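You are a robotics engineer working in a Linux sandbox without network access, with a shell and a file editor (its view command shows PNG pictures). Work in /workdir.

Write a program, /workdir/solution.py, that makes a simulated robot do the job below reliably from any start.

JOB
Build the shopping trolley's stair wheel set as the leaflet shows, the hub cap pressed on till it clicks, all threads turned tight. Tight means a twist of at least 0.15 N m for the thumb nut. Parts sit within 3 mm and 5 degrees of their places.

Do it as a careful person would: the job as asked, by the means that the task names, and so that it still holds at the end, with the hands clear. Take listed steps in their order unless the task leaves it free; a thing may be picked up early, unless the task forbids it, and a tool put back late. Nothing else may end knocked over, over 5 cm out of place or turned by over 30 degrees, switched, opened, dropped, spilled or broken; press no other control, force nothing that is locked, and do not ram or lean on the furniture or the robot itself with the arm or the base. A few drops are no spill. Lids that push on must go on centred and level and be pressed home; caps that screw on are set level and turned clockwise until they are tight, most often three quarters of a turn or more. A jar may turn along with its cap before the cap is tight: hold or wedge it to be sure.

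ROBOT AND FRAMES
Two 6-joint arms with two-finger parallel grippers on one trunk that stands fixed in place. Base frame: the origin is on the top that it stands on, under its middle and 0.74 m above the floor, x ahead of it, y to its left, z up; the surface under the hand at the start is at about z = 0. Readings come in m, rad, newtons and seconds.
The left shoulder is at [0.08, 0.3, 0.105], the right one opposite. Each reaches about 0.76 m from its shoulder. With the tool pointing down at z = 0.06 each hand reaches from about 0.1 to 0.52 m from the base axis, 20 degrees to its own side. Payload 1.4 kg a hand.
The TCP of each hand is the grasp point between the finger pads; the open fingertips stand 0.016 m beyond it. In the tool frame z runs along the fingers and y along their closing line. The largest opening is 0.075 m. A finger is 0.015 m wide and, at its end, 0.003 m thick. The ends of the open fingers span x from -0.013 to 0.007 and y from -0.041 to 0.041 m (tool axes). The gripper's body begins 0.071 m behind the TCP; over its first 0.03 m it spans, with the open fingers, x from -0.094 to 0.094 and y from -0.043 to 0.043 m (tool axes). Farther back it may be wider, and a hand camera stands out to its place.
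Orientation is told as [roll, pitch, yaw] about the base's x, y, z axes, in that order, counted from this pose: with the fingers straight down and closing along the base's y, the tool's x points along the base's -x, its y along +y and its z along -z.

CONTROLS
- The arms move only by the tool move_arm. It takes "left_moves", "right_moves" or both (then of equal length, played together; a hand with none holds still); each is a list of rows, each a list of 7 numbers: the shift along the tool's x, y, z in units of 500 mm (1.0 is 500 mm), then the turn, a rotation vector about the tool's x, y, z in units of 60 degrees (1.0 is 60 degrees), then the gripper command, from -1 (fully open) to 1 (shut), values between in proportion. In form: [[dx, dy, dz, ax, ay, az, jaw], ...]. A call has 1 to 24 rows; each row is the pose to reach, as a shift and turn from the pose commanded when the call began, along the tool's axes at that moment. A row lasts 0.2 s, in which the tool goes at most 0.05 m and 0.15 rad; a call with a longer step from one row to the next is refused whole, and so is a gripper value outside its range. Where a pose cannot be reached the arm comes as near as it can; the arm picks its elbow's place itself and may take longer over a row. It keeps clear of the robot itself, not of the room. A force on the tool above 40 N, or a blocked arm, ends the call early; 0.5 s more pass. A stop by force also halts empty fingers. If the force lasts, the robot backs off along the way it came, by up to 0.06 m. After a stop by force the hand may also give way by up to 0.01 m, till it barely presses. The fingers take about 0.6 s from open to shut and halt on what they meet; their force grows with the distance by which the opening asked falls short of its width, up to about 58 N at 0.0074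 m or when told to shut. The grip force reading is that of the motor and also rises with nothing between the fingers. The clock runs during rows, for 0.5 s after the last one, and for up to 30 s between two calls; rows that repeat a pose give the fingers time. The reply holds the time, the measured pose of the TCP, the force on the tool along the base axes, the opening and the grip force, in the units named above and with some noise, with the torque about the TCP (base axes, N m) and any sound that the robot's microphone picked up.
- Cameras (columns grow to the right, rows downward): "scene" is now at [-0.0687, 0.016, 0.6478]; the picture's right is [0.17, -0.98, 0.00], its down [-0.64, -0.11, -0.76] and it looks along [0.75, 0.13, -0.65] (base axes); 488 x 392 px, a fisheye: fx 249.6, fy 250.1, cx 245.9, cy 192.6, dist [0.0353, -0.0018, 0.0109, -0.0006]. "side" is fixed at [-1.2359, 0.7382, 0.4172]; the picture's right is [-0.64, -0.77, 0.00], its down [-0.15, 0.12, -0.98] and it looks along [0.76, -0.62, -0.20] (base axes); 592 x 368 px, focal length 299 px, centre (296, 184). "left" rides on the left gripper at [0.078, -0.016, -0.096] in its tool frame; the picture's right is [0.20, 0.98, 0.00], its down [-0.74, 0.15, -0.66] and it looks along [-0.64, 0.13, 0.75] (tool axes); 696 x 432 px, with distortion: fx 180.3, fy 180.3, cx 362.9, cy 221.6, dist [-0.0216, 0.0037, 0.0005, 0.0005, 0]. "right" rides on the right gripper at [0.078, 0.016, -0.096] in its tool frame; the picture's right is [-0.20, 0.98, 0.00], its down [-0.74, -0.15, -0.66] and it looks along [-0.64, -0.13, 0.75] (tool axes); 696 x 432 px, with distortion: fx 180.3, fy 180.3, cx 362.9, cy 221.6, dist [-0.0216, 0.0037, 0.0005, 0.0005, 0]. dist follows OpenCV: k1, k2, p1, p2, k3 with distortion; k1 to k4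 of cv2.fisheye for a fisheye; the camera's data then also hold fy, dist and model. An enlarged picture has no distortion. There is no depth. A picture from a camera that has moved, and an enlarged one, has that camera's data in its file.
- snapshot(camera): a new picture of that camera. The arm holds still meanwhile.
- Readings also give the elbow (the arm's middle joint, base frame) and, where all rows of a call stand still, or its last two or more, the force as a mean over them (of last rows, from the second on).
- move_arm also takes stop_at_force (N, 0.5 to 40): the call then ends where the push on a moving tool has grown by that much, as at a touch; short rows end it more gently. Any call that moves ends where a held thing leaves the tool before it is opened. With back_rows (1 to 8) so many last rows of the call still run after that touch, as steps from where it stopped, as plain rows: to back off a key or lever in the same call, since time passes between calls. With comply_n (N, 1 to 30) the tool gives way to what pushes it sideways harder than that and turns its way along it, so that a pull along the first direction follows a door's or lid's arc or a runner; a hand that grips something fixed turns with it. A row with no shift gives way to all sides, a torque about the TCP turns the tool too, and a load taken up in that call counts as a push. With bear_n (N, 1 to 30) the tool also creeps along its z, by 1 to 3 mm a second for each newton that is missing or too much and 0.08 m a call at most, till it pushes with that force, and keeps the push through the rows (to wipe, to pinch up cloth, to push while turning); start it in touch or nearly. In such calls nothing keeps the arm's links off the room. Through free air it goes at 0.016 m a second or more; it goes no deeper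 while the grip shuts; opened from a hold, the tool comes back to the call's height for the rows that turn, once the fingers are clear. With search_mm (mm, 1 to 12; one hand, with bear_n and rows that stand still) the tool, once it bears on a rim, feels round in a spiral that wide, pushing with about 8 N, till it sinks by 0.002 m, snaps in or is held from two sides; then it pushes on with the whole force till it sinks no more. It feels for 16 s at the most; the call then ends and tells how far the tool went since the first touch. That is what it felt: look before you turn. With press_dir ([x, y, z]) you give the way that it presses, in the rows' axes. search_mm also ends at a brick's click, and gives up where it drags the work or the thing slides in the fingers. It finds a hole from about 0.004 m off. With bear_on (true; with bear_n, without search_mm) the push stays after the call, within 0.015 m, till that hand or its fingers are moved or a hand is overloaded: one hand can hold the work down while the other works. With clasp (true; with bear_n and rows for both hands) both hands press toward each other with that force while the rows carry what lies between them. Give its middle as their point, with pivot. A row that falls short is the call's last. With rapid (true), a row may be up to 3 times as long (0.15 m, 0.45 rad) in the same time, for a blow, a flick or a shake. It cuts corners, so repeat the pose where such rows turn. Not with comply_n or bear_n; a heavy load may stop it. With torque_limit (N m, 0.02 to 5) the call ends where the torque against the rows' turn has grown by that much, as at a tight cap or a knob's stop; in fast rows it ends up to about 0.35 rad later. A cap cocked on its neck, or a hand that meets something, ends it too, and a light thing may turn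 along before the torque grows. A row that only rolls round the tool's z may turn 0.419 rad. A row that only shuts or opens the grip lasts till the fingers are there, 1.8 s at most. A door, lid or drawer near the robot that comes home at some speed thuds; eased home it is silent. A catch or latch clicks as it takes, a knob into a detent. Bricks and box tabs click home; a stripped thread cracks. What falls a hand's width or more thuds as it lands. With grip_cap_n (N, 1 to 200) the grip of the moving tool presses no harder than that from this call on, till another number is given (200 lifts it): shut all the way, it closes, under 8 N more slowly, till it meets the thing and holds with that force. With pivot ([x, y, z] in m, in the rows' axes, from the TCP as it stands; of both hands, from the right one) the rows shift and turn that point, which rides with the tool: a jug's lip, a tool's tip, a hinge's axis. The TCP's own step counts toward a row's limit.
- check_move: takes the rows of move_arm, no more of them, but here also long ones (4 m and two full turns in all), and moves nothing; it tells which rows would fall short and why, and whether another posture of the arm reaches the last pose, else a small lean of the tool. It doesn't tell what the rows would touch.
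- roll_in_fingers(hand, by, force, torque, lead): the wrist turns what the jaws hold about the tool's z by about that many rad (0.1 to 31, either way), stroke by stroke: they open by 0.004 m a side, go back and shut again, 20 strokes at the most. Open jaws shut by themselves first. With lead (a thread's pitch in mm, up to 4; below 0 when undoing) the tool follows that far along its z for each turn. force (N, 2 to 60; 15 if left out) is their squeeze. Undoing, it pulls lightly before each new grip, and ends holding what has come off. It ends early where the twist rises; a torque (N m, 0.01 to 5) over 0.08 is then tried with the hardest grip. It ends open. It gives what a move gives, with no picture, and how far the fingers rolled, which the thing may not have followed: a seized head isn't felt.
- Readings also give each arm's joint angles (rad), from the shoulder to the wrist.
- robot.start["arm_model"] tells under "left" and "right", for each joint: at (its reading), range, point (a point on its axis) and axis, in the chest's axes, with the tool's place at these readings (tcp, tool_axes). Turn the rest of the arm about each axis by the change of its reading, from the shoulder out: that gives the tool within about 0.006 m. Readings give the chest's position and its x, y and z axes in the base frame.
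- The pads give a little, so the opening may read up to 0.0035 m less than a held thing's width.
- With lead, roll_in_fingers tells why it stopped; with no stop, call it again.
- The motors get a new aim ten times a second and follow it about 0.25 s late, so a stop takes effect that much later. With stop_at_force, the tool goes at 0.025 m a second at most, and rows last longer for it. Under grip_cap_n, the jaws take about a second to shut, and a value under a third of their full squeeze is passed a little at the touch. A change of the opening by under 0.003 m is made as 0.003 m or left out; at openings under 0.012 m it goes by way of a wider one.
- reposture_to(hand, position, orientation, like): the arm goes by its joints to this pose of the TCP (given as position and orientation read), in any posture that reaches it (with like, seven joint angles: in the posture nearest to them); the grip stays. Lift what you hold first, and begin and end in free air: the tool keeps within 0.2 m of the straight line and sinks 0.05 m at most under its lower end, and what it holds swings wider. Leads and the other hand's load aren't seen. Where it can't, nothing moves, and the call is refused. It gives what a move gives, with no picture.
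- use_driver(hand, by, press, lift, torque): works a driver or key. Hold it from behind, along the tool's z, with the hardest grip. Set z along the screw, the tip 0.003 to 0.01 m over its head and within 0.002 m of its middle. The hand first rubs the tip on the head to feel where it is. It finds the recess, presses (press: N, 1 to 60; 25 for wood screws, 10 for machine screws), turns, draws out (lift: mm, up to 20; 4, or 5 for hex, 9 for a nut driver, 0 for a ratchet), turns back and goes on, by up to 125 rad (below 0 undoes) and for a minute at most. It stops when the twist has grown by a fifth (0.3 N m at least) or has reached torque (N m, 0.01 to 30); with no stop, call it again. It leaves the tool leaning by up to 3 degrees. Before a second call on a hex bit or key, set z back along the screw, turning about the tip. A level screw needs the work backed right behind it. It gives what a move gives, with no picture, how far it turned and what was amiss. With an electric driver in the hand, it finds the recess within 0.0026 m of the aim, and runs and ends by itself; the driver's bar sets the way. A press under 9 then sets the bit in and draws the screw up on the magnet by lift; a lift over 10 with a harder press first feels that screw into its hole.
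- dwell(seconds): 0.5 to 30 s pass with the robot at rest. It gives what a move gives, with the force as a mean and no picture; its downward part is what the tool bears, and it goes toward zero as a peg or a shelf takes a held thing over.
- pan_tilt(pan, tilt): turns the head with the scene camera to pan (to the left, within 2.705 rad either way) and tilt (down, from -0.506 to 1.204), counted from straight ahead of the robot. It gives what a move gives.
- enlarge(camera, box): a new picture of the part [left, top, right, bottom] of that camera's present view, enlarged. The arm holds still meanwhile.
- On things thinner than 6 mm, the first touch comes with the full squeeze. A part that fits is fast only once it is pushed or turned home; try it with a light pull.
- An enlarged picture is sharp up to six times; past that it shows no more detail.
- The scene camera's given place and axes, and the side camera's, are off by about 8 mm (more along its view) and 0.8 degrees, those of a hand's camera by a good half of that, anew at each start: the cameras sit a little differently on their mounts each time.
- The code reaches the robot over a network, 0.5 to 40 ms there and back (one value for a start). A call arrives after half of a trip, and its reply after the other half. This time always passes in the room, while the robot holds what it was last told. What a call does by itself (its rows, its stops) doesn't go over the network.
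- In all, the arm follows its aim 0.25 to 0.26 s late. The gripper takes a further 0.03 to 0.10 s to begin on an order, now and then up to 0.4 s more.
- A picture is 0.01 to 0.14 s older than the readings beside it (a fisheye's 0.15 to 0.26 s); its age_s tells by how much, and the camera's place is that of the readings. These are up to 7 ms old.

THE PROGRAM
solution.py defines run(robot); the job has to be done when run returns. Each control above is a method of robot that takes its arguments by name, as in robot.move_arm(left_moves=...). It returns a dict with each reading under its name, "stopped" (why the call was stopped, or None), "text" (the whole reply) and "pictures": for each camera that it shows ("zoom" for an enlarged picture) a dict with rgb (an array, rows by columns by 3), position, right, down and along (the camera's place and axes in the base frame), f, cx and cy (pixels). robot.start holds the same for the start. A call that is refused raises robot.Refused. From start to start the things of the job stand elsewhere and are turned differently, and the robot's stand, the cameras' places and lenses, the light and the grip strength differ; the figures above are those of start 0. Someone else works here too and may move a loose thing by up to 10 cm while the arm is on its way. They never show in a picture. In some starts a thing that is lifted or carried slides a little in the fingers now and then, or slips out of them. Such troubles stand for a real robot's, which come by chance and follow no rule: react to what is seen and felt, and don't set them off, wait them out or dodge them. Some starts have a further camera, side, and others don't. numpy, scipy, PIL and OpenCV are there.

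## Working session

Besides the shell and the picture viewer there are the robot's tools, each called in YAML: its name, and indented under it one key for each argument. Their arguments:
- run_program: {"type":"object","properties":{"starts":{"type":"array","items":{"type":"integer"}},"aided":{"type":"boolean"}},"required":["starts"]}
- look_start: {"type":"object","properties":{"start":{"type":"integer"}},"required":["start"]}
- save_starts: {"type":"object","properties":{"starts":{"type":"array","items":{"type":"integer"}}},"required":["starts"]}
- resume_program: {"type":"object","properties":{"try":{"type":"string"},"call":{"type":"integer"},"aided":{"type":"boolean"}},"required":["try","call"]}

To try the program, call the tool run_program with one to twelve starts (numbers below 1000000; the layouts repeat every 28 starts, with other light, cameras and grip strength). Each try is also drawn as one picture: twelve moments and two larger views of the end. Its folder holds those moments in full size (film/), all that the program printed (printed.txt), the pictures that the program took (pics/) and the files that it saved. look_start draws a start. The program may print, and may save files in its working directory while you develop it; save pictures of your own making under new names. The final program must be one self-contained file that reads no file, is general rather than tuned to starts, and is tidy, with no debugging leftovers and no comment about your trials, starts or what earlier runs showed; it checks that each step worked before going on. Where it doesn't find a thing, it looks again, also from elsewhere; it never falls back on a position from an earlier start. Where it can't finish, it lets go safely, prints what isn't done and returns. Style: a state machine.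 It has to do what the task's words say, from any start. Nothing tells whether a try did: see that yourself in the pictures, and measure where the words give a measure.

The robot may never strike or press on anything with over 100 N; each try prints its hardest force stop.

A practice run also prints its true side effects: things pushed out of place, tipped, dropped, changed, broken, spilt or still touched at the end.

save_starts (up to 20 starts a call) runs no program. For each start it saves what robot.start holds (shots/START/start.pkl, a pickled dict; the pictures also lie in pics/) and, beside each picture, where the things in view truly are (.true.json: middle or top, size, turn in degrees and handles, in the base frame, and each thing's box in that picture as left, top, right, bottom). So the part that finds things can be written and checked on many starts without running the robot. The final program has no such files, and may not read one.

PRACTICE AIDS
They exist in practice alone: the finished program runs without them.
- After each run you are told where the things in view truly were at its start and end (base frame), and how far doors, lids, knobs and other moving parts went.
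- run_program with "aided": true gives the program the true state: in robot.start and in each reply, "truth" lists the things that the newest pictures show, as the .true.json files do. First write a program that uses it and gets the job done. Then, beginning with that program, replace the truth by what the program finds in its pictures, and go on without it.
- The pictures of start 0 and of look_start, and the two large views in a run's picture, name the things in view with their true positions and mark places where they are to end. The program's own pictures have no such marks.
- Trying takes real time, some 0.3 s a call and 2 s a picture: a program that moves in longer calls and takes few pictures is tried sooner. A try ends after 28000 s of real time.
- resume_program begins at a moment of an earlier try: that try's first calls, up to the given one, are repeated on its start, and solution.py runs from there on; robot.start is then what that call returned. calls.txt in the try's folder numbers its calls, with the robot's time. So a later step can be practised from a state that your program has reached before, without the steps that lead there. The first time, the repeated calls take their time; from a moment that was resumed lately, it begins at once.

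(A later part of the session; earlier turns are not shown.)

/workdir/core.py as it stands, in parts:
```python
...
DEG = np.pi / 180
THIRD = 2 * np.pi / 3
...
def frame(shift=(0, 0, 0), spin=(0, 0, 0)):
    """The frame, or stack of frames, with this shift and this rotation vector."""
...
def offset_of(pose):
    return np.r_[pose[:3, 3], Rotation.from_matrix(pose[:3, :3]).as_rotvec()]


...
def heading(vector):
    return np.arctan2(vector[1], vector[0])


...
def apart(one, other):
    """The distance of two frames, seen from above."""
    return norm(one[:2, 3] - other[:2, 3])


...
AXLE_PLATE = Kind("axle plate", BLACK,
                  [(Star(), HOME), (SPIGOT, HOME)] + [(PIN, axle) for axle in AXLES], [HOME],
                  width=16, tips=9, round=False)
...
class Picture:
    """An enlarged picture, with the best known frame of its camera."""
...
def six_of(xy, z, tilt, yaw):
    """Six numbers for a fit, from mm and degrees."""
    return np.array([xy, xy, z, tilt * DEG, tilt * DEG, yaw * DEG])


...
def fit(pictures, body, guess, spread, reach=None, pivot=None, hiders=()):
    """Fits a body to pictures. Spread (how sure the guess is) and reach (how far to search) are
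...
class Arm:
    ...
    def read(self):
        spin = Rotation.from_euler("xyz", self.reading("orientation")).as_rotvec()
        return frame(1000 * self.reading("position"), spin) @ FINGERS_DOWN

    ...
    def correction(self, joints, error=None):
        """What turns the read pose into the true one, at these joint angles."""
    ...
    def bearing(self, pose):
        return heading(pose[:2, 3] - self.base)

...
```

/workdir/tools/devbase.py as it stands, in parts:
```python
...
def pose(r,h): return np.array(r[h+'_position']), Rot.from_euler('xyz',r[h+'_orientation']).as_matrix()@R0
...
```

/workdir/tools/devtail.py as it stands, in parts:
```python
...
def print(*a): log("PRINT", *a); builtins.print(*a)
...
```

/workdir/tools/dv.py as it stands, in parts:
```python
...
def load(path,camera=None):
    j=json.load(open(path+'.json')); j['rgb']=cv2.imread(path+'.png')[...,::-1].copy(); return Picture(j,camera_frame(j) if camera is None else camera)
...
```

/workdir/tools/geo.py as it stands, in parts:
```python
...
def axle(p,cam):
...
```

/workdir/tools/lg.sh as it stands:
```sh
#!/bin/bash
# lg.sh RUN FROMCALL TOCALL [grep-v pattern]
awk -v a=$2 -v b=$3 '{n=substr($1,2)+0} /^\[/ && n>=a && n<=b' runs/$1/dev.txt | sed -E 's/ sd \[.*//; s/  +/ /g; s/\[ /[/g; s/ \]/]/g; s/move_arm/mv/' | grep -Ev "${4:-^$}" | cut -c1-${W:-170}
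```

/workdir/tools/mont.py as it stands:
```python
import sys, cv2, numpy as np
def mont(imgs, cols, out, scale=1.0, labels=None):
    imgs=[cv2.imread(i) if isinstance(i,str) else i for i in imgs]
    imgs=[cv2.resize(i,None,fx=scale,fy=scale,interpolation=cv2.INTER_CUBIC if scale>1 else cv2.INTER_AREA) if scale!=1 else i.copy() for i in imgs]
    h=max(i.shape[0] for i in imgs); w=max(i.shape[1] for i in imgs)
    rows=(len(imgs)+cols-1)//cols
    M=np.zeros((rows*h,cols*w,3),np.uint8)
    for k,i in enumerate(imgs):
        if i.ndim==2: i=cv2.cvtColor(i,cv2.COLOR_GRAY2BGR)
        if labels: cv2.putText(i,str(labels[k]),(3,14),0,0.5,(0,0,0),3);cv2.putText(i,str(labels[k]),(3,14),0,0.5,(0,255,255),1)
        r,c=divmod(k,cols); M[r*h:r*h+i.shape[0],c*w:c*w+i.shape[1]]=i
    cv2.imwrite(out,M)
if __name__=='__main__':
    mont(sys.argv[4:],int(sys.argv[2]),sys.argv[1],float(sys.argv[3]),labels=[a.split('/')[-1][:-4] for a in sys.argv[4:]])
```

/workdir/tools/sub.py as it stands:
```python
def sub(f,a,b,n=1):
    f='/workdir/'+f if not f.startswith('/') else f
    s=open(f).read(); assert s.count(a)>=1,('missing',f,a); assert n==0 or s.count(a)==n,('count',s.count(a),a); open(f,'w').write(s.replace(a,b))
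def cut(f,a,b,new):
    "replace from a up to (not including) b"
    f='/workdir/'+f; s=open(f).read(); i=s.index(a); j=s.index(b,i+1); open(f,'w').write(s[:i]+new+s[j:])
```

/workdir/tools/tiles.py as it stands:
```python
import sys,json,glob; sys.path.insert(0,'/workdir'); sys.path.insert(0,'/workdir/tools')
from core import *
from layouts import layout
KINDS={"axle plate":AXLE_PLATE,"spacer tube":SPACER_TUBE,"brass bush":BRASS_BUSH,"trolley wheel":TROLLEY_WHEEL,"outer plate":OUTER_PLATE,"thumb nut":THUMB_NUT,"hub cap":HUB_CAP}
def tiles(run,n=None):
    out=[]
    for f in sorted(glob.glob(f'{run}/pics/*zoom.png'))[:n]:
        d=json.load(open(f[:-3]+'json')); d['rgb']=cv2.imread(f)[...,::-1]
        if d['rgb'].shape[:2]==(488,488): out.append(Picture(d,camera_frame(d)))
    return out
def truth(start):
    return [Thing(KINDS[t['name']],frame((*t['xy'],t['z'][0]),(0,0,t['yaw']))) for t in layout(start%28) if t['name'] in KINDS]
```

```bash
cd /workdir; grep -n "STATE arrange\|STATE hold\|STATE tighten\|STATE reach_nut" runs/024_start68/dev.txt | cut -c1-60 | tr '\n' ';'; echo; n=$(grep "STATE hold" runs/024_start68/dev.txt | head -1 | sed -E 's/^\[([0-9]+).*/\1/'); W=200 tools/lg.sh 024_start68 $n $((n+19)) 'check:'; W=200 tools/lg.sh 024_start68 715 786 'fit|STATE wind|check:| w 40\.'
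```

```text
193:[82 121s] STATE arrange ;1131:[530 549s] STATE reach_nut thumb nut;1224:[599 618s] STATE reach_nut thumb nut;1348:[686 707s] STATE arrange ;1352:[688 713s] STATE hold ;1378:[706 743s] STATE reach_nut thumb nut;
[688 713s] fit 265 sight<sight_axle match 0.72 n 402 step [-1.37 0.31 -0.02 0.39 0.29 0.23]
[688 713s] arrange [0. 0.] -0.09996388874753748
[688 713s] STATE hold 
[689 715s] mv 6 [314.8 379.8 125.4] F [-5.3, -1.6, -2.2] M [-0.02, 0.01, -0.03] w 37.8 0.0 
[690 715s] fit 266 calibrate_mount<hold match 0.99 n 106 step [1.13 2.61 2.09 -0.43 0. 0.05]
[691 721s] mv 24 [292.7 202.6 162.3] F [-0.6, -3.5, -0.3] M [-0.05, -0.05, 0.0] w 74.9 0.1 
[692 722s] mv 2 [281.4 215.5 157.] F [-0.7, -0.9, -1.7] M [-0.01, -0.04, -0.02] w 74.9 0.1 
[693 723s] mv 2 [281.4 215.5 157.] F [-0.3, -1.6, -1.0] M [-0.03, -0.02, -0.02] w 74.9 0.2 
[694 723s] fit 267 add_sighting<hold match 0.83 n 537 step [12.25 -9.55 5.5 -0.37 -0.4 -1.2]
[694 723s] calibration 0.12352846818725233 [1.02 -0.07 1.36 -1.17 -0.62 0.41 -0.05 -1.01 -0.]
[695 725s] mv 3 [289. 216.4 142.] F [0.1, -0.4, 0.9] M [-0.02, 0.01, 0.03] w 74.9 0.1 
[696 725s] fit 268 add_sighting<hold match 0.80 n 517 step [2.66 -2.9 0.09 -0.07 -0.11 -0.33]
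[696 725s] calibration 2.1963174592130383 [1.34 -0.08 1.35 -1.18 -0.3 0.29 0.12 -0.72 0.02]
[697 727s] mv 3 [292.7 215.6 121.2] F [-0.2, -0.4, 1.1] M [-0.02, -0.01, -0.02] w 74.9 0.0 
[698 727s] fit 269 add_sighting<hold match 0.79 n 509 step [0.68 -1.43 0.15 -0.21 0. -0.19]
[698 727s] calibration 1.9854891222931614 [1.5 -0.04 1.35 -1.26 -0.12 0.17 0.26 -0.47 0.02]
[699 728s] mv 2 [293.7 215.1 107.2] F [-0.2, 0.1, 0.9] M [0.0, 0.01, -0.03] w 74.9 0.1 
[700 728s] fit 270 add_sighting<hold match 0.78 n 509 step [0.02 -0.57 0.34 -0.38 0.04 -0.4]
[700 728s] calibration 1.8595441822976746 [1.49 -0.04 1.37 -1.35 -0.17 0.05 0.32 -0.36 0.03]
[701 734s] mv 1 {'grip_cap_n': 20} [293.1 214.4 104.8] F [-1.1, -1.9, -0.1] M [0.0, -0.01, 0.0] w 0.3 0.1 
[702 736s] mv 3 [294.9 216. 102.8] F [0.2, -0.4, 0.7] M [-0.03, 0.02, 0.01] w 0.3 0.1 
[703 736s] mv 2 [293.4 214.1 96.5] F [1.4, 1.7, 0.7] M [-0.02, 0.02, 0.03] w 0.3 0.0 
[704 738s] mv 3 [294.7 214.9 93.6] F [0.1, 0.4, 0.5] M [-0.03, 0.02, 0.06] w 0.3 0.1 
[705 740s] mv 9 [294.1 214.6 91.8] F [-1.0, -0.2, 3.0] M [0.06, -0.02, -0.03] w 0.0 0.1 
[705 740s] HOLD 4 [-0. -0.39 0.36 -0.35 -0.16 -0.27] [0.02 0.04 -0.53]
[706 743s] mv 12 [294. 213.8 89.4] F [0.3, -0.7, 8.9] M [0.07, -0.07, -0.05] w 0.0 0.0 
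[706 743s] HOLD 9 [-0.26 -2.74 1.25 0.28 -0.25 -0.93] [-0.04 -0.75 -2.93]
[706 743s] STATE choose 
[706 743s] STATE reach_nut thumb nut
[717 743s] stroke range [1.55 1.24 0.93 0.62 0.31 0. -0.31 -0.62 -0.93 -1.24 -1.55]
[719 747s] SITS thumb nut [0.08 -0.13 7.01 0.22 0.29 0.] T(-13,4,0.8|z62 y169)
[723 753s] mv 1 {'grip_cap_n': 15} [360.6 310. 86.1] F [0.5, 0.2, -0.3] M [-0.04, 0.01, 0.01] w 25.0 15.6 
[724 756s] mv 14 {'rapid': True} [360.3 308.7 81.5] F [1.9, 0.8, 1.7] M [-0.05, 0.01, 0.06] w 25.0 15.2 
[726 757s] SITS thumb nut [0.04 -0.13 6.31 0.49 -0.01 0.] T(-14,5,0.3|z61 y-8)
[729 764s] mv 1 {'grip_cap_n': 15} [361. 312.4 85.] F [0.4, 0.4, -0.6] M [-0.02, -0.03, 0.02] w 25.0 14.9 
[730 768s] mv 14 {'rapid': True} [360.3 307.7 80.6] F [1.4, 0.2, 2.1] M [0.05, -0.03, 0.04] w 25.0 15.0 
[732 768s] SITS thumb nut [0.01 -0.13 5.65 0.7 -0.23 -0.] T(-14,6,-0.5|z61 y175)
[735 775s] mv 1 {'grip_cap_n': 15} [361.3 313.3 84.2] F [1.4, 0.7, 1.0] M [0.02, 0.12, -0.02] w 25.3 10.3 
[736 778s] mv 14 {'rapid': True} [360.6 306.3 80.] F [1.4, 0.0, 1.5] M [-0.08, 0.04, 0.05] w 25.3 11.0 
[738 779s] SITS thumb nut [0.02 -0.14 5.09 0.81 -0.3 -0.] T(-14,6,-0.0|z60 y-3)
[741 786s] mv 1 {'grip_cap_n': 15} [361.1 314.3 83.9] F [-0.6, 0.1, 0.5] M [-0.03, -0.01, 0.01] w 25.3 14.8 
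[742 789s] mv 14 {'rapid': True} [360.2 306.4 79.9] F [1.4, 0.2, 1.9] M [-0.02, 0.15, 0.04] w 25.3 14.6 
[744 791s] SITS thumb nut [0.01 -0.14 4.44 0.89 -0.43 -0.] T(-14,6,-0.5|z60 y180)
[747 797s] mv 1 {'grip_cap_n': 15} [360.9 313.2 83.2] F [1.1, 0.1, -0.8] M [0.0, 0.0, 0.0] w 25.3 15.0 
[748 801s] mv 14 {'rapid': True} [360.2 306.9 79.2] F [1.9, -0.4, 1.8] M [-0.01, -0.02, 0.03] w 25.3 14.6 
[750 802s] SITS thumb nut [0.04 -0.13 3.69 0.91 -0.34 -0.] T(-14,6,-0.2|z59 y3)
[753 808s] mv 1 {'grip_cap_n': 15} [360.9 313. 82.2] F [-0.2, -0.1, 0.2] M [-0.02, 0.0, -0.01] w 25.3 14.8 
[754 812s] mv 14 {'rapid': True} [360.1 307. 78.1] F [1.7, 0.2, 1.6] M [-0.03, 0.11, 0.04] w 25.3 14.4 
[756 812s] SITS thumb nut [0.05 -0.12 3.01 0.99 -0.37 -0.] T(-15,6,-0.2|z58 y-174)
[759 819s] mv 1 {'grip_cap_n': 15} [360.8 312.5 81.5] F [0.3, -0.4, -0.1] M [-0.01, 0.0, -0.02] w 25.3 14.7 
[760 822s] mv 14 {'rapid': True} [359.9 307.9 77.2] F [1.0, 0.4, 1.4] M [0.04, -0.04, 0.05] w 25.3 14.4 
[762 823s] SITS thumb nut [0.07 -0.11 2.39 0.99 -0.4 -0.] T(-15,6,-0.7|z58 y10)
[765 830s] mv 1 {'grip_cap_n': 15} [360.6 313.8 80.8] F [0.8, 0.3, -0.5] M [0.01, 0.03, 0.0] w 25.0 14.4 
[766 833s] mv 14 {'rapid': True} [360. 306.9 76.3] F [2.0, -0.3, 1.6] M [-0.04, 0.19, 0.02] w 25.0 13.6 
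[767 834s] mv 1 [360. 307.4 76.5] F [0.7, 0.7, 0.4] M [-0.02, 0.01, -0.01] w 39.7 0.0 
[768 834s] SITS thumb nut [0.08 -0.09 1.81 0.96 -0.43 -0.] T(-14,6,-0.3|z57 y-164)
[769 838s] mv 14 {'rapid': True} [361.1 313. 79.2] F [1.3, 0.9, 0.2] M [-0.02, 0.04, -0.01] w 39.7 0.1 
[770 839s] mv 2 [359.4 313.3 79.9] F [1.4, 0.2, -0.1] M [0.0, 0.0, -0.03] w 39.7 0.0 
[771 840s] mv 2 [359.1 313.2 79.9] F [-0.2, -1.2, -0.6] M [-0.01, -0.01, -0.02] w 39.7 0.1 
[772 842s] mv 1 {'grip_cap_n': 15} [360.8 313.6 81.6] F [0.7, -0.5, -0.5] M [0.0, -0.04, 0.0] w 25.0 17.0 
[773 845s] mv 14 {'rapid': True} [359.9 307.3 77.1] F [1.6, -0.8, 2.7] M [-0.04, 0.14, 0.08] w 25.0 16.8 
[774 846s] mv 1 [359.8 308.2 75.3] F [-0.4, 0.2, 0.6] M [-0.01, 0.05, 0.01] w 39.7 0.0 
[775 846s] SITS thumb nut [0.09 -0.08 1.21 0.94 -0.43 -0.] T(-14,7,-0.8|z57 y18)
[776 850s] mv 14 {'rapid': True} [360.9 313.9 77.8] F [2.3, -1.0, 0.9] M [-0.04, 0.03, -0.04] w 39.7 0.2 
[777 851s] mv 2 [360. 313.8 79.6] F [0.3, 0.4, 0.7] M [0.0, 0.04, -0.02] w 39.7 0.0 
[778 853s] mv 1 {'grip_cap_n': 15} [360.4 314.3 80.] F [0.7, 0.3, 0.8] M [0.02, 0.02, -0.03] w 25.0 14.7 
[779 857s] mv 14 {'rapid': True} [359.9 308.7 75.7] F [1.6, 0.1, 2.1] M [-0.04, 0.1, 0.16] w 25.3 14.2 
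[781 858s] SITS thumb nut [0.12 -0.07 0.52 0.92 -0.36 -0.] T(-14,6,-0.7|z56 y-145)
[784 864s] mv 1 {'grip_cap_n': 15} [360.8 313.1 79.2] F [-0.3, 0.3, 0.2] M [0.0, 0.01, -0.03] w 25.3 14.7 
[785 868s] mv 14 {'rapid': True} [356.4 293.3 74.] F [-3.4, 0.3, -1.8] M [-0.03, -0.02, -0.01] w 0.0 6.6 stopped in row 13 (left hand): the held thing left the tool; the commanded pose is now the meas
[785 868s] PRINT In 'wind': the left arm stopped short: stopped in row 13 (left hand): the held thing left the tool; the commanded pose is now the measured one.
[785 868s] STATE recover thumb nut
[786 869s] mv 2 [356.6 293.8 74.1] F [-0.9, -0.6, -0.2] M [-0.06, 0.05, 0.01] w 0.0 6.2 
```

```bash
cd /workdir; for s in 64 70 81 79; do grep -E "<hold" runs/024_start$s/dev.txt | head -2 | sed -E 's/ sd \[.*//; s/  +/ /g'; done; for s in 56 58 64 68 70 81 79; do grep " plates " runs/024_start$s/dev.txt | sed -E 's/  +/ /g'; grep " calibration " runs/024_start$s/dev.txt | sed -n 9p | sed -E 's/  +/ /g'; done; f=""; for s in 64 70 81 79; do n=$(grep -E "add_sighting<hold" runs/024_start$s/dev.txt | head -1 | awk '{print $4}'); f="$f $(ls runs/024_start$s/fit${n}_*)"; done; python3 tools/mont.py view/a.png 2 1 $f
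```

```text
[651 644s] fit 264 calibrate_mount<hold match 0.99 n 106 step [ 2.93 3.93 7.32 -0.33 -0.06 0.06]
[655 652s] fit 265 add_sighting<hold match 0.40 n 275 step [ 18.35 -30.79 0.62 0.26 -1.14 -0.35]
[581 603s] fit 239 calibrate_mount<hold match 0.99 n 105 step [ 2.83 2.05 6.23 -0.11 -0.07 0.05]
[585 611s] fit 240 add_sighting<hold match 0.39 n 267 step [11.15 20.12 3.91 -1.35 0.5 -1.11]
[698 680s] fit 275 calibrate_mount<hold match 0.99 n 107 step [-0.51 3.15 -1.46 -0.38 -0. 0.18]
[701 686s] fit 276 add_sighting<hold match 0.38 n 259 step [20.05 45.51 2.04 0.57 -0.41 1.85]
[694 705s] fit 258 calibrate_mount<hold match 0.99 n 105 step [ 8.91 2.93 3.08 -0.1 0.13 0.21]
[698 713s] fit 259 add_sighting<hold match 0.39 n 266 step [15.74 -7.45 2. 1.03 2.53 -7.26]
[48 86s] plates T(3,-30,0.0|z0 y-9) T(1,-33,0.0|z0 y2) head [ -3.34 -20.54 0. ]
[48 86s] calibration 0.8922242930247223 [ 0.01 0.43 0.4 -1.95 -3.44 3.84 0.16 -0.69 0.08]
[76 151s] plates T(22,-32,0.0|z0 y14) T(20,-35,0.0|z0 y3) head [ 17.35 -18.78 0. ]
[73 146s] calibration 2.5906866245369677 [ 0. 0.07 1.36 -2.89 -4.21 2.95 0.04 -0.97 0.32]
[48 84s] plates T(3,10,0.0|z0 y-21) T(6,9,0.0|z0 y1) head [3.92 6.04 0. ]
[48 84s] calibration 0.932347847693591 [-0.02 0.49 0.37 -0.54 2.49 1.87 -0.38 -0.38 0.07]
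[48 88s] plates T(-12,3,0.0|z0 y24) T(-8,4,0.0|z0 y0) head [ 2.96 -1.04 0. ]
[48 88s] calibration 1.034543777891721 [ 0.01 0.44 1.06 2.22 2.35 0.57 0.21 -0.75 0.11]
[48 88s] plates T(-16,-6,0.0|z0 y2) T(-16,-7,0.0|z0 y-18) head [-13.4 -6.89 0. ]
[48 88s] calibration 1.5326620538888345 [ 0. 0.46 0.98 -0.55 0.23 -0.15 0.04 -1.02 0.1 ]
[48 84s] plates T(19,-15,0.0|z0 y2) T(19,-16,0.0|z0 y-6) head [ 16.46 -12.33 0. ]
[48 84s] calibration 0.9202661251827565 [-0. 0.48 0.29 -1.17 -0.85 0.16 -0.01 -0.45 0.09]
[48 88s] plates T(11,16,0.0|z0 y-15) T(13,17,0.0|z0 y20) head [ 7.35 12.43 0. ]
[48 88s] calibration 0.7477850887887674 [-0. 0.75 0.5 -1.77 2.61 2.46 -0.05 -0.91 0.06]
```

View /workdir/view/a.png

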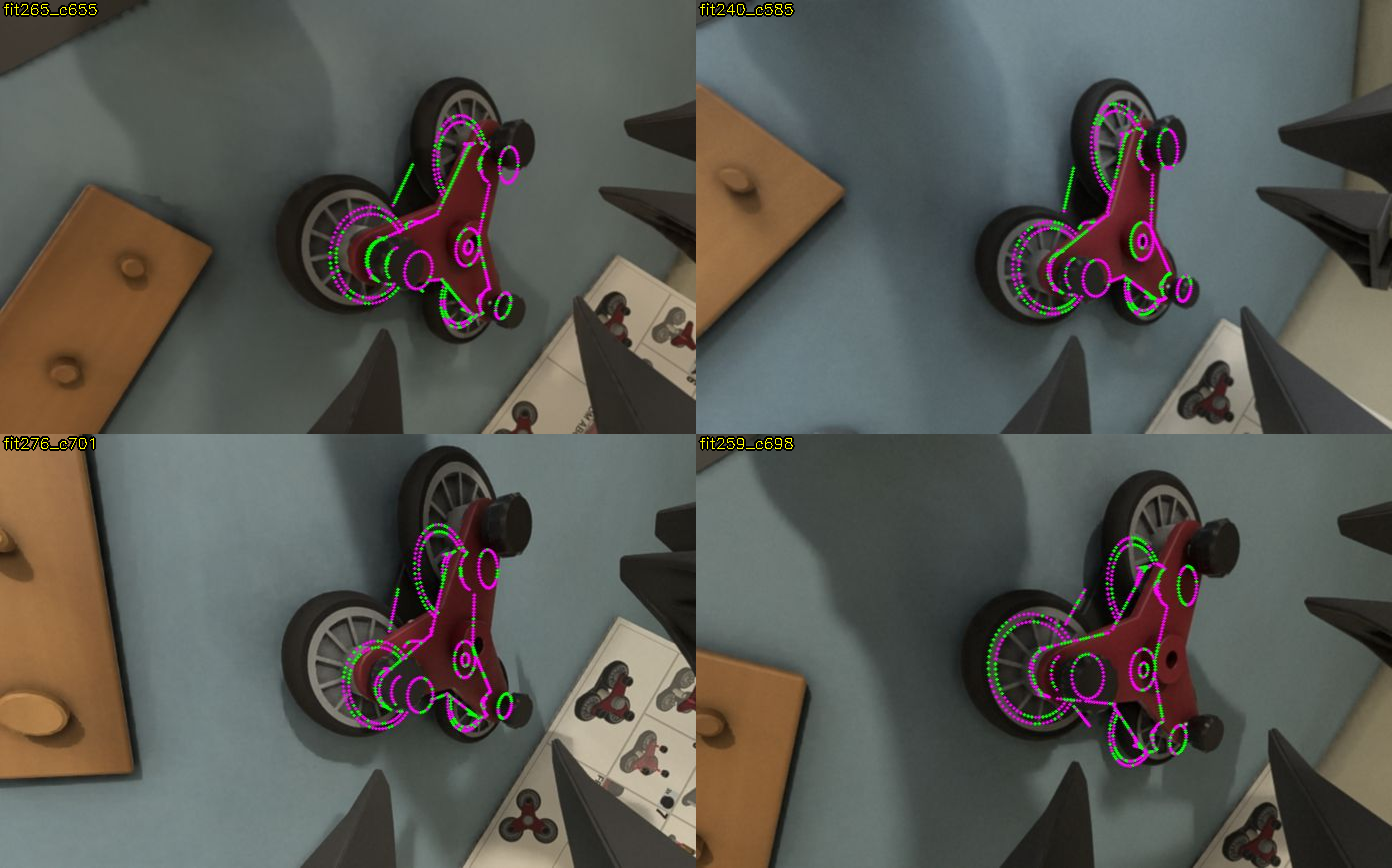

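```bash
cd /workdir; cat > tools/ld.py <<'E'
"""load(run) -> namespace of that run's program; job(run, call) -> Job at a checkpoint; fits(run)"""
import os,sys,pickle,glob,json,re,numpy as np,cv2
sys.path.insert(0,'/workdir/tools'); sys.path.insert(0,'/workdir')
import core
from tiles import truth
import io,zlib
class _U(pickle.Unpickler):
    def persistent_load(s,k): return None if k=="@robot" else getattr(core,k)
    def find_class(s,m,n): return getattr(core,n) if hasattr(core,n) and not m.startswith(('numpy','scipy')) else super().find_class(m,n)
def loads(b): return _U(io.BytesIO(zlib.decompress(b))).load()
def ckpts(run): return pickle.load(open(f'/workdir/runs/{run}/ckpt.pkl','rb'))
def job(run,state=None,call=None,nth=0):
    ck=ckpts(run)
    if call is not None: return loads(ck[call])[0]
    for c in sorted(ck):
        j,name,_=loads(ck[c])
        if name==state:
            if nth==0: return j
            nth-=1
def fits(run): return loads(open(f'/workdir/runs/{run}/fits.bin','rb').read())
def picture(run,rec):
    f=glob.glob(f"/workdir/runs/{run}/pics/{rec['call']:03d}_zoom.png")[0]
    d=json.load(open(f[:-3]+'json')); d['rgb']=cv2.imread(f)[...,::-1]
    return core.Picture(d,rec['camera'])
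np.set_printoptions(precision=1,suppress=True,linewidth=200)
E
cat > /tmp/c1.py <<'E'
import sys; sys.path.insert(0,'/workdir/tools')
from ld import *; from core import *
for s in (56,58,64,68,70,81,79):
    j=job(f'024_start{s}','approach'); a=j.arm; T=truth(s)
    P=[];
    for o in a.sightings:
        t=next(t for t in T if t.kind is o.thing.kind)
        yaw=heading(t.pose[:,0]); yaw+=THIRD*round((heading(o.thing.pose[:,0])-yaw)/THIRD)
        true=frame(t.pose[:3,3],(0,0,yaw))@inv(o.seen)@inv(a.mount)
        b=frame(spin=(0,0,-a.bearing(o.read)))[:3,:3]
        P.append(np.r_[b@(true[:3,3]-o.read[:3,3]), b@offset_of(true@inv(o.read))[3:]/DEG, b@((a.correction(o.joints)@o.read)[:3,3]-o.read[:3,3])])
    P=np.array(P); print(s,'true-read (radial,tang,z | rot) mean',P.mean(0)[:6],'sd',P.std(0)[:6],'model',P.mean(0)[6:])
E
ls runs/024_start56/pics | head -14 | tr '\n' ' '; python3 /tmp/c1.py
```

```text
000_left.json 000_left.png 000_right.json 000_right.png 000_scene.json 000_scene.png 000_side.json 000_side.png 005_zoom.json 005_zoom.png 007_zoom.json 007_zoom.png 009_zoom.json 009_zoom.png 56 true-read (radial,tang,z | rot) mean [-1.  -2.9 -0.1 -3.6 -1.9  4.3] sd [3.3 1.6 1.5 0.6 0.3 0.9] model [  5.8 -12.8  -0. ]
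58 true-read (radial,tang,z | rot) mean [-3.3 -8.8 -4.2 -4.  -1.8  2.1] sd [2.4 1.2 2.8 0.3 0.6 0.8] model [  9.8 -16.3  -3.9]
64 true-read (radial,tang,z | rot) mean [ 0.3  1.9 -0.3  2.  -0.1  1.1] sd [0.9 0.9 0.7 0.4 0.3 0.4] model [ 0.3  6.1 -0.2]
68 true-read (radial,tang,z | rot) mean [-1.   5.4 -3.1  2.6  3.1 -0.2] sd [1.3 3.2 2.7 0.3 0.3 0.3] model [-14.4   5.7  -3. ]
70 true-read (radial,tang,z | rot) mean [ 0.1  0.7 -0.9  0.5  0.1 -0. ] sd [0.5 0.8 1.4 0.4 0.3 0.3] model [-2.2  0.4 -1.1]
81 true-read (radial,tang,z | rot) mean [-0.2 -2.3 -1.1 -0.5 -0.9 -0.5] sd [0.5 0.8 0.7 0.2 0.2 0.2] model [ 3.6 -2.7 -1. ]
79 true-read (radial,tang,z | rot) mean [ 1.4  0.9 -0.4  2.5 -1.3  2. ] sd [1.  2.1 1.1 0.6 0.3 0.4] model [ 4.5  6.3 -0.3]
```

```bash
cd /workdir; cat > /tmp/c2.py <<'E'
import sys; sys.path.insert(0,'/workdir/tools')
from ld import *; from core import *
for s in (56,58,70):
    j=job(f'024_start{s}','approach'); a=j.arm; T=truth(s)
    print(s,j.axle.pose[:3,3],[t.pose[:3,3] for t in T if t.kind is AXLE_PLATE],a.error[:9]/DEG,a.error[9:12])
    for o in a.sightings[::4]: print('  ',(a.correction(o.joints)@o.read@a.mount@o.seen)[:3,3],o.thing.pose[:3,3],o.read[:3,3])
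    print([ (t.kind.name[:4],(t.pose[:2,3]-min((u for u in T if u.kind is t.kind),key=lambda u:apart(u.pose,t.pose)).pose[:2,3]).round().tolist()) for t in j.loose])
E
python3 /tmp/c2.py; grep -E " (verified|part) " runs/024_start56/dev.txt | head -14 | cut -c1-100
```

```text
56 [256.1 335.2   0.2] [array([250.2, 344.3,   0. ])] [ 0.   0.4  0.4 -1.9 -3.4  3.8  0.2 -0.7  0.1] [-0.7  0.1 -1.2]
   [338.  138.6   0. ] [334.6 118.8   0. ] [348.8 159.5 123.8]
   [337.2 139.9   0.2] [334.6 118.8   0. ] [313.3 168.9  84.1]
   [257.3 335.    0.1] [256.1 335.2   0.2] [296.7 356.5 126.2]
[('oute', [1.0, -33.0]), ('whee', [9.0, -10.0]), ('whee', [12.0, -13.0]), ('whee', [8.0, -8.0]), ('hub ', [2.0, -13.0]), ('thum', [8.0, -12.0]), ('thum', [9.0, -10.0]), ('thum', [8.0, -12.0]), ('spac', [1.0, -9.0]), ('bras', [3.0, -8.0]), ('bras', [4.0, -9.0]), ('bras', [4.0, -8.0])]
58 [298.   73.8   0.3] [array([293.4,  86.4,   0. ])] [ 0.   0.7  0.3 -2.7 -4.4  2.5  0.3 -1.   0.2] [-0.5 -0.7 -1.5]
   [ 356.1 -102.5   -0.9] [ 375.7 -121.3    0. ] [356.2 -77.3 138.7]
   [298.   73.9   0.6] [298.   73.8   0.3] [303.   84.9 120.6]
[('oute', [20.0, -35.0]), ('whee', [6.0, -10.0]), ('whee', [9.0, -13.0]), ('whee', [9.0, -12.0]), ('hub ', [-2.0, -14.0]), ('thum', [7.0, -12.0]), ('thum', [7.0, -13.0]), ('thum', [7.0, -13.0]), ('spac', [-2.0, -13.0]), ('bras', [1.0, -11.0]), ('bras', [2.0, -11.0]), ('bras', [0.0, -12.0])]
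70 [244.4 307.6   0.3] [array([217. , 305.5,   0. ])] [ 0.   0.5  1.  -0.6  0.2 -0.2  0.  -1.   0.1] [-0.6 -0.2 -0.8]
   [371.4 149.4  -4. ] [355.8 143.7   0. ] [387.  156.3 124.1]
   [368.3 151.3   0.5] [355.8 143.7   0. ] [345.5 160.5  82.8]
   [215.3 305.6  -0. ] [244.4 307.6   0.3] [265.6 307.1 129.9]
[('oute', [-16.0, -7.0]), ('whee', [-4.0, 2.0]), ('whee', [-4.0, 0.0]), ('whee', [-4.0, 1.0]), ('hub ', [-4.0, -0.0]), ('thum', [-3.0, 1.0]), ('thum', [-4.0, 1.0]), ('thum', [-3.0, -0.0]), ('spac', [-3.0, -0.0]), ('bras', [-3.0, 0.0]), ('bras', [-3.0, 0.0]), ('bras', [-3.0, 0.0])]
[51 89s] verified True wheel T(9,-10,0.7|z0 y-91)
[54 92s] verified True wheel T(12,-13,0.5|z0 y-74)
[57 94s] verified True wheel T(8,-8,1.0|z0 y-106)
[60 100s] verified True hub cap T(2,-13,0.2|z0 y-66)
[63 104s] verified True thumb nut T(8,-12,0.0|z0 y-76)
[66 106s] verified True thumb nut T(9,-10,0.1|z0 y-113)
[69 107s] verified True thumb nut T(8,-12,0.0|z0 y-88)
[72 112s] verified True spacer tube T(1,-9,0.1|z12 y-104)
[75 114s] verified True brass bush T(3,-8,0.2|z12 y-104)
[78 116s] verified True brass bush T(4,-9,0.2|z12 y-104)
[81 118s] verified True brass bush T(4,-8,0.1|z12 y-104)
[89 128s] part T(1,-8,0.2|z12 y-104) grip -0.00015993531294666852 0.0
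[128 164s] part T(3,-8,0.2|z12 y-104) grip 0.3064786997953801 0.0
[164 201s] part T(3,-8,0.3|z12 y-104) grip 0.0069898920961255495 0.0
```

```bash
cd /workdir; cat > /tmp/c3.py <<'E'
import sys,time; sys.path.insert(0,'/workdir/tools')
from ld import *; from core import *
for s in (64,70,81,79,68,56,58,73):
    run=f'024_start{s}'; F=fits(run)
    recs=[r for r in F if r['who']=='add_sighting<hold'][:2]+[r for r in F if r['who']=='add_sighting<calibrate'][:1]
    for r in recs:
        p=picture(run,r); slack=45 if 'hold' in r['who'] else 55; t=time.time()
        pivot=r['guess'].copy(); pivot[:3,:3]=p.camera[:3,:3]; pivot[2,3]=max(pl[2,3]+sh.height for sh,pl in r['body'])/2
        a=fit([p],r['body'],r['guess'],six_of(slack,slack/2,4,5),six_of(slack,slack/4,0,5),pivot,r['hiders'])
        b=fit([p],r['body'],a.pose,six_of(5,5,3,3),hiders=r['hiders'])
        print(s,r['who'][13:17],'%.2f %.2f'%(a.match,b.match),offset_of(inv(pivot)@b.pose@inv(r['guess'])@pivot)*[1,1,1,57,57,57],'%.1fs'%(time.time()-t))
E
python3 /tmp/c3.py
```

```text
Traceback (most recent call last):
  File "/tmp/c3.py", line 7, in <module>
    p=picture(run,r); slack=45 if 'hold' in r['who'] else 55; t=time.time()
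  File "/workdir/tools/ld.py", line 22, in picture
    f=glob.glob(f"/workdir/runs/{run}/pics/{rec['call']:03d}_zoom.png")[0]
      ~~~~~~~~~~~~~~~~~~~~~~~~~~~~~~~~~~~~~~~~~~~~~~~~~~~~~~~~~~~~~~~~~^^^
IndexError: list index out of range
```

```bash
cd /workdir; ls runs/024_start64/pics | grep png | sed -n '5,20p;$p' | tr '\n' ' '; ls runs/024_start64/pics | wc -l; grep -c . runs/024_start64/calls.txt; sed -n '1,6p;20,24p' runs/024_start64/calls.txt; cat tools/dv.py | head -20
```

```text
005_zoom.png 007_zoom.png 009_zoom.png 012_zoom.png 014_zoom.png 016_zoom.png 018_zoom.png 021_zoom.png 026_zoom.png 027_zoom.png 031_zoom.png 035_zoom.png 038_zoom.png 042_zoom.png 045_zoom.png 049_zoom.png 782_zoom.png 418
739
1 3.6 s move_arm
2 7.2 s move_arm
3 8.6 s pan_tilt
4 8.6 s enlarge
5 10.1 s pan_tilt
6 10.1 s enlarge
20 46.1 s check_move
21 49.4 s move_arm
22 49.5 s enlarge
23 49.7 s enlarge
24 50.5 s check_move
import sys,json,pickle,glob; sys.path.insert(0,'/workdir'); sys.path.insert(0,'/workdir/tools')
from core import *
from mont import mont
np.set_printoptions(precision=2,suppress=True,linewidth=200)
def load(path,camera=None):
    j=json.load(open(path+'.json')); j['rgb']=cv2.imread(path+'.png')[...,::-1].copy(); return Picture(j,camera_frame(j) if camera is None else camera)
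def overlay(p,body,pose,hiders=(),im=None,z=1):
    if im is None: im=cv2.resize(np.clip(p.rgb[...,::-1],0,255).astype(np.uint8),None,fx=z,fy=z,interpolation=cv2.INTER_CUBIC)
    P,Tn=visible_edges(placed(body,pose),p.eye,hiders); ok=p.shows(p.project(P)); P,Tn=P[ok],Tn[ok]
    if len(P):
        uv=p.project(P); sc=p.scale(P.mean(0)); g,w=p.nearest_edges(uv,p.normals(P,Tn),max(2,0.4*sc))
        for a,gg,ww in zip(uv,g,w): cv2.circle(im,tuple(np.round(((a+.5)*z-.5)*16).astype(int)),14,(0,255,0) if ww>0.3 and abs(gg)<max(1,0.2*sc) else (255,0,255),-1,cv2.LINE_AA,4)
    return im
import io,zlib,core
def loadbin(path):
    class U(pickle.Unpickler):
        def persistent_load(s,k): return None if k=='@robot' else getattr(core,k)
    return U(io.BytesIO(zlib.decompress(open(path,'rb').read()))).load()
def fits(run):
    F=loadbin(run+'/fits.bin'); m=zooms(run)
```

```bash
cd /workdir; python3 - <<'E'
import sys; sys.path.insert(0,'/workdir/tools')
from sub import *
sub('tools/ld.py','''    f=glob.glob(f"/workdir/runs/{run}/pics/{rec['call']:03d}_zoom.png")[0]
''','''    calls=[int(l.split()[0]) for l in open(f'/workdir/runs/{run}/calls.txt') if 'enlarge' in l]
    files=sorted(glob.glob(f"/workdir/runs/{run}/pics/*_zoom.png"),key=lambda f:int(os.path.basename(f).split('_')[0]))
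    f=files[len(files)-len(calls)+calls.index(rec['call'])]
''')
E
python3 /tmp/c3.py
```

```text
64 hold 0.74 0.74 [ 27.9  -5.  -14.7  -1.7   3.1   2.8] 1.4s
64 hold 0.73 0.73 [ 27.7  -4.7 -15.4  -1.8   3.2   2.9] 1.2s
64 cali 0.99 0.99 [-3.   4.1 -0.8 -0.1 -2.  -0.4] 1.3s
70 hold 0.70 0.70 [21.  -6.2 -8.7 -0.8  2.5  2.6] 1.1s
70 hold 0.71 0.71 [21.5 -7.  -8.6 -0.6  2.6  2.3] 1.2s
70 cali 1.00 1.00 [ -8.7  -3.5 -13.3  -0.9  -1.1   0.1] 1.0s
81 hold 0.40 0.50 [ 41.4 -22.4 -18.4  -1.8   6.1   5.4] 1.1s
81 hold 0.36 0.41 [ 23.7 -25.1  -7.6  -2.4  -2.5  -0.7] 1.2s
81 cali 1.00 1.00 [ 3.3 13.8  9.3  0.2  0.8  0.9] 1.0s
79 hold 0.38 0.39 [ 31.2 -14.2 -12.1  -0.6   0.9  -2.2] 1.4s
79 hold 0.38 0.39 [ 13.9 -17.3  -9.4   0.1  -4.1  -2.3] 1.1s
79 cali 1.00 1.00 [ 8.3  4.  -2.7  1.1 -2.6 -0.5] 1.2s
68 hold 0.83 0.83 [ 8.4 11.5  7.6 -1.2 -0.   0.4] 1.1s
68 hold 0.80 0.80 [ 0.7  3.   2.3 -0.3  0.   0.1] 1.3s
68 cali 1.00 1.00 [-20.   19.2  10.9  -3.3  -2.6  -1.7] 0.9s
56 cali 1.00 1.00 [ 0.7 -3.2 -9.9  0.3 -0.7  5.8] 0.7s
58 cali 1.00 1.00 [19.  18.  10.5  0.5  0.8  5.4] 0.7s
73 cali 1.00 1.00 [ -0.7  -6.2 -13.2   1.   -0.7  -1.1] 1.0s
```

```bash
cd /workdir; W=230 tools/lg.sh 024_start56 171 215 'pan_tilt|foot|check|mv [0-9] \[|fit_held' | head -32; echo; W=230 tools/lg.sh 024_start81 327 372 'pan_tilt|foot|check|mv [0-9] \[|fit_held' | head -30; grep -H "SLID\|AGAIN" runs/024_*/dev.txt | sed -E 's/runs.024_start//; s/.dev.txt//; s/  +/ /g' | cut -c1-110
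```

```text
[173 209s] mv 18 [177.5 165.2 128.4] F [0.3, -1.1, 2.0] M [-0.02, 0.06, -0.04] w 0.4 0.1 stopped in row 5 (left hand): the held thing left the tool; the commanded pose is now the measured one stopped in row 5 (left hand): the held
[173 209s] PRINT In 'bring': the left arm stopped short: stopped in row 5 (left hand): the held thing left the tool; the commanded pose is now the measured one.
[173 209s] STATE recover brass bush
[178 214s] STATE choose brass bush
[178 214s] STATE search 
[179 218s] mv 18 [378.2 313.9 333.5] F [1.5, -1.8, 2.9] M [0.06, 0.1, 0.01] w 14.4 0.1 
[195 230s] leads [('brass', 'T(-1,-9,0.0|z12 y-104)'), ('brass', 'T(-1,-10,0.0|z12 y-132)'), ('brass', 'T(7,-15,0.0|z12 y-104)'), ('brass', 'T(7,-15,0.0|z12 y-132)'), ('brass', 'T(-1,-10,5.0|z7 y-46)'), ('brass', 'T(2,-9,5.0|z7 y-
[195 230s] STATE choose 
[195 230s] STATE verify 
[195 230s] STATE choose 
[195 230s] STATE verify 
[196 237s] mv 19 [152.8 153.1 132.1] F [0.8, 0.1, 1.1] M [-0.02, 0.01, -0.02] w 74.5 0.0 
[197 237s] fit 92 sight<verify match 0.43 n 32 step [4.27 0.65 0.1 0.09 0.14 0.]
[197 237s] fit 93 sight<verify match 0.72 n 54 step [4.33 0.57 0.17 0.12 0.06 -0.]
[198 237s] fit 94 sight<verify match 0.49 n 37 step [0.46 0.46 0.03 0.02 0.05 0.]
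[198 237s] fit 95 sight<verify match 0.72 n 54 step [-0.08 0.26 0.18 0.12 0.1 0.]
[198 237s] verified True brass bush T(3,-9,0.2|z12 y-132)
[198 237s] STATE choose 
[198 237s] STATE approach brass bush
[201 238s] fit 96 sight<approach match 0.52 n 39 step [0.43 0.85 0.01 -0.07 0.03 0.]
[201 238s] fit 97 sight<approach match 0.85 n 64 step [0.04 0.32 0.25 0.12 0.07 0.]
[203 240s] fit 98 sight<approach match 0.44 n 33 step [0.95 1.05 0.05 -0.05 0.13 0.]
[203 240s] fit 99 sight<approach match 0.87 n 65 step [0.34 0.6 0.31 0.13 0.13 0.]
[203 240s] part T(4,-8,0.3|z12 y-132) grip -0.004470038326883863 0.0
[203 240s] STATE grasp brass bush
[208 246s] mv 1 {'grip_cap_n': 30} [156.8 153.1 55.8] F [0.5, 0.5, 0.0] M [0.01, 0.05, -0.03] w 13.0 26.9 
[209 246s] held [1.85 0.04 40.97 -91.18 -154.44 0.67]
[211 248s] SLID -0.07685059882613388 [-0.68 0.63 1.53 -0.59 -0.09 -0.]
[211 248s] held [1.94 -0.25 40.82 -91.15 -154.38 0.1]
[211 248s] STATE bring brass bush
[214 253s] mv 18 [211.5 300.6 115.8] F [1.4, -1.3, 2.4] M [0.01, 0.06, 0.0] w 13.0 27.2 
[215 253s] SLID -0.3254797173682249 [-0.5 0.91 1.77 -0.33 -0.4 -0.]

[328 339s] mv 18 [238.1 467.4 127.8] F [2.7, 2.7, 1.2] M [0.01, -0.01, -0.04] w 0.0 0.1 stopped in row 4 (left hand): the held thing left the tool; the commanded pose is now the measured one stopped in row 4 (left hand): the held 
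[328 339s] PRINT In 'bring': the left arm stopped short: stopped in row 4 (left hand): the held thing left the tool; the commanded pose is now the measured one.
[328 339s] STATE recover wheel
[333 344s] STATE choose wheel
[333 344s] STATE search 
[334 348s] mv 17 [377.8 303.1 336.7] F [0.4, 0.0, -0.1] M [0.02, 0.01, -0.02] w 14.1 0.1 
[350 360s] leads [('wheel', 'T(-2,-16,0.0|z0 y-106)'), ('wheel', 'T(-4,-20,0.0|z0 y-106)'), ('wheel', 'T(-3,-23,0.0|z0 y-106)'), ('wheel', 'T(7,-3,-7.0|z7 y-161)'), ('wheel', 'T(2,-10,-7.0|z7 y-161)'), ('wheel', 'T(6,-2,-7.0|z7 y-
[350 360s] STATE choose 
[350 360s] STATE verify 
[351 368s] mv 18 [192.8 471.1 130.5] F [1.1, -0.6, -0.2] M [-0.02, 0.01, 0.0] w 75.0 0.1 
[352 368s] fit 151 sight<verify match 0.99 n 199 step [4.19 16.52 0.02 -0.02 0.04 0.]
[353 368s] fit 152 sight<verify match 0.99 n 198 step [-0.16 -0.03 0. -0.04 0.09 0.]
[353 368s] verified True wheel T(2,0,0.0|z0 y-106)
[353 368s] STATE choose 
[353 368s] STATE approach wheel
[356 370s] fit 153 sight<approach match 0.98 n 195 step [0.15 -0.74 -0.23 -0.04 0.06 0.]
[359 372s] fit 154 sight<approach match 0.94 n 177 step [-0.08 -0.14 -0.35 -0.06 0.11 0.]
[359 372s] part T(2,-1,-0.4|z0 y-106) grip 0.002207349039886619 0.0
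[359 372s] STATE grasp wheel
[362 375s] mv 1 {'grip_cap_n': 30} [215.5 511.7 46.7] F [-0.8, 0.8, 0.4] M [-0.01, -0.05, -0.03] w 24.9 30.2 
[363 375s] held [-0.22 -0.2 45.48 80.38 -161.05 -0.31]
[365 378s] held [-0.17 -0.22 45.43 -80.38 161.05 0.42]
[365 378s] STATE bring wheel
[367 383s] mv 19 [257.3 223.4 119.3] F [1.5, 0.6, 0.4] M [0.02, 0.01, -0.01] w 24.9 28.9 
[368 383s] held [-0.13 -0.22 45.39 80.36 -161.02 -0.46]
[369 383s] fit 161 sight<sight_axle match 0.90 n 228 step [-0.16 0.14 0.49 0.08 -0.22 -0.2]
[369 383s] STATE align wheel
[371 385s] fit 162 sight<sight_axle match 0.88 n 241 step [0.31 0.35 0.57 0.02 -0.23 0.01]
56:[133 170s] SLID -0.1064934273494913 [-0.83 0.47 1.6 -0.02 -0.65 -0. ]
56:[136 174s] SLID -0.16106525628714508 [-0.84 0.39 1.66 -0.2 -0.48 0. ]
56:[142 177s] SLID 0.14696528218503602 [-0.67 0.25 1.35 -0.27 -0.42 0. ]
56:[168 205s] SLID -0.0274784762538971 [-1.06 0.63 1.3 0.01 -0.4 0. ]
56:[211 248s] SLID -0.07685059882613388 [-0.68 0.63 1.53 -0.59 -0.09 -0. ]
56:[215 253s] SLID -0.3254797173682249 [-0.5 0.91 1.77 -0.33 -0.4 -0. ]
56:[227 259s] SLID 0.03290967960930402 [-0.49 0.59 1.42 -0.41 -0.25 -0. ]
56:[258 292s] SLID -0.03549078424916985 [-0.1 1.4 1.51 -0.04 -0.28 -0. ]
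56:[263 300s] SLID 0.07905889892327167 [-0.4 0.66 1.39 -0.49 -0.16 0. ]
56:[267 301s] SLID 0.1130457992883862 [-0.37 0.64 1.36 -0.44 -0.17 0. ]
56:[346 379s] SLID 2.583836775418561 [ 0. -0.22 -2.34 0.2 -0.36 0. ]
64:[114 154s] SLID -1.1068430480737135 [-0.17 0.17 0.44 -0.13 -0.08 -0. ]
64:[153 187s] SLID -0.33587003134280025 [-1.93 1.04 1.83 -0.08 0.33 -0. ]
64:[166 198s] SLID 0.22213932927439828 [-0.61 0.19 1.27 -0.19 -0.5 0. ]
64:[235 268s] SLID -0.010448618736539572 [-1.08 1.7 1.52 0.03 -0.13 -0. ]
64:[237 271s] SLID -0.04005759076369486 [-0.57 0.66 1.54 -0.29 -0.32 -0. ]
64:[240 275s] SLID 0.021836514452388656 [-0.57 0.54 1.48 -0.43 -0.34 -0. ]
64:[562 557s] SLID -0.06353778832749768 [ 0.36 0.37 -0.88 -0.21 1.02 -0. ]
64:[604 599s] SLID 0.04762288851911478 [ 0.51 0.43 -1.12 0.12 -0.1 -0. ]
68:[146 180s] SLID -0.02798340170717495 [-1.27 0.57 1.12 0.13 -0.1 0. ]
68:[148 183s] SLID -0.549491128070315 [-0.7 0.65 1.64 -0.41 -0.43 0. ]
68:[157 190s] SLID 0.13130327404866904 [-0.4 0.28 0.96 -0.36 -0.32 0. ]
68:[186 220s] SLID -0.3857457320146054 [-0.66 2.06 1.89 0.21 -0.44 -0. ]
68:[228 261s] SLID -0.5042155900919951 [-0.26 1.85 2. -0.13 -0.2 0. ]
68:[230 263s] SLID 0.11523080832255772 [-0.3 0.55 1.38 -0.6 -0.34 0. ]
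68:[233 267s] SLID 0.26148880152832277 [-0.35 0.61 1.23 -0.46 -0.29 0. ]
68:[239 270s] SLID 0.14125591488863165 [-0.44 0.59 1.35 -0.52 -0.2 0. ]
70:[161 201s] SLID -0.667126851993757 [-0.45 0.23 0.84 -0.13 -0.28 0. ]
70:[194 233s] SLID -0.02115430785845973 [-0.57 1.32 0.97 0.2 -0.25 0. ]
70:[236 277s] SLID -0.12098125637432844 [-0.34 0.47 1.08 -0.49 -0.33 0. ]
70:[359 399s] SLID 0.9829420772063244 [-0.28 -0.27 -0.9 0.17 -0.29 0. ]
79:[200 237s] SLID -0.05777654930373899 [-0.54 0.7 1.55 -0.13 -0.14 0. ]
79:[202 240s] SLID -0.06541928194510405 [-0.62 0.5 1.55 -0.47 -0.2 -0. ]
79:[239 276s] SLID -0.17581823405386388 [-0.59 1.05 1.67 0.08 -0.26 0. ]
79:[241 279s] SLID 0.013726506282459638 [-0.49 0.51 1.48 -0.48 -0.24 0. ]
79:[251 286s] SLID 0.1921222824637141 [-0.51 0.41 1.3 -0.53 -0.22 0. ]
79:[289 325s] SLID -0.10821588623451106 [-0.54 0.52 1.49 -0.59 -0.39 -0. ]
79:[293 327s] SLID 0.0451377347581996 [-0.45 0.49 1.35 -0.35 -0.28 -0. ]
81:[139 164s] SLID -0.39127490115228625 [-1.11 1.71 1.9 -0.08 -0.12 -0. ]
81:[141 167s] SLID 0.42846749041397914 [-0.52 0.44 1.07 -0.35 -0.34 -0. ]
81:[144 171s] SLID 0.08128270742523114 [-0.63 0.44 1.41 -0.54 -0.29 -0. ]
81:[189 209s] SLID -0.07741999378878006 [-0.9 0.69 1.57 0.1 -0.36 0. ]
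81:[194 215s] SLID 1.1015824874424283 [-0.1 0.19 0.4 -0.11 -0.14 -0. ]
81:[204 220s] SLID 0.13698608367825216 [-0.51 0.59 1.36 -0.49 -0.2 -0. ]
81:[241 255s] SLID 0.052017846615235896 [-0.54 0.54 1.29 -0.52 -0.23 -0. ]
81:[410 421s] SLID 0.17752508737731176 [-0.07 0.6 -0.8 0.02 0.1 0. ]
81:[661 642s] AGAIN the part does not come over its seat
```

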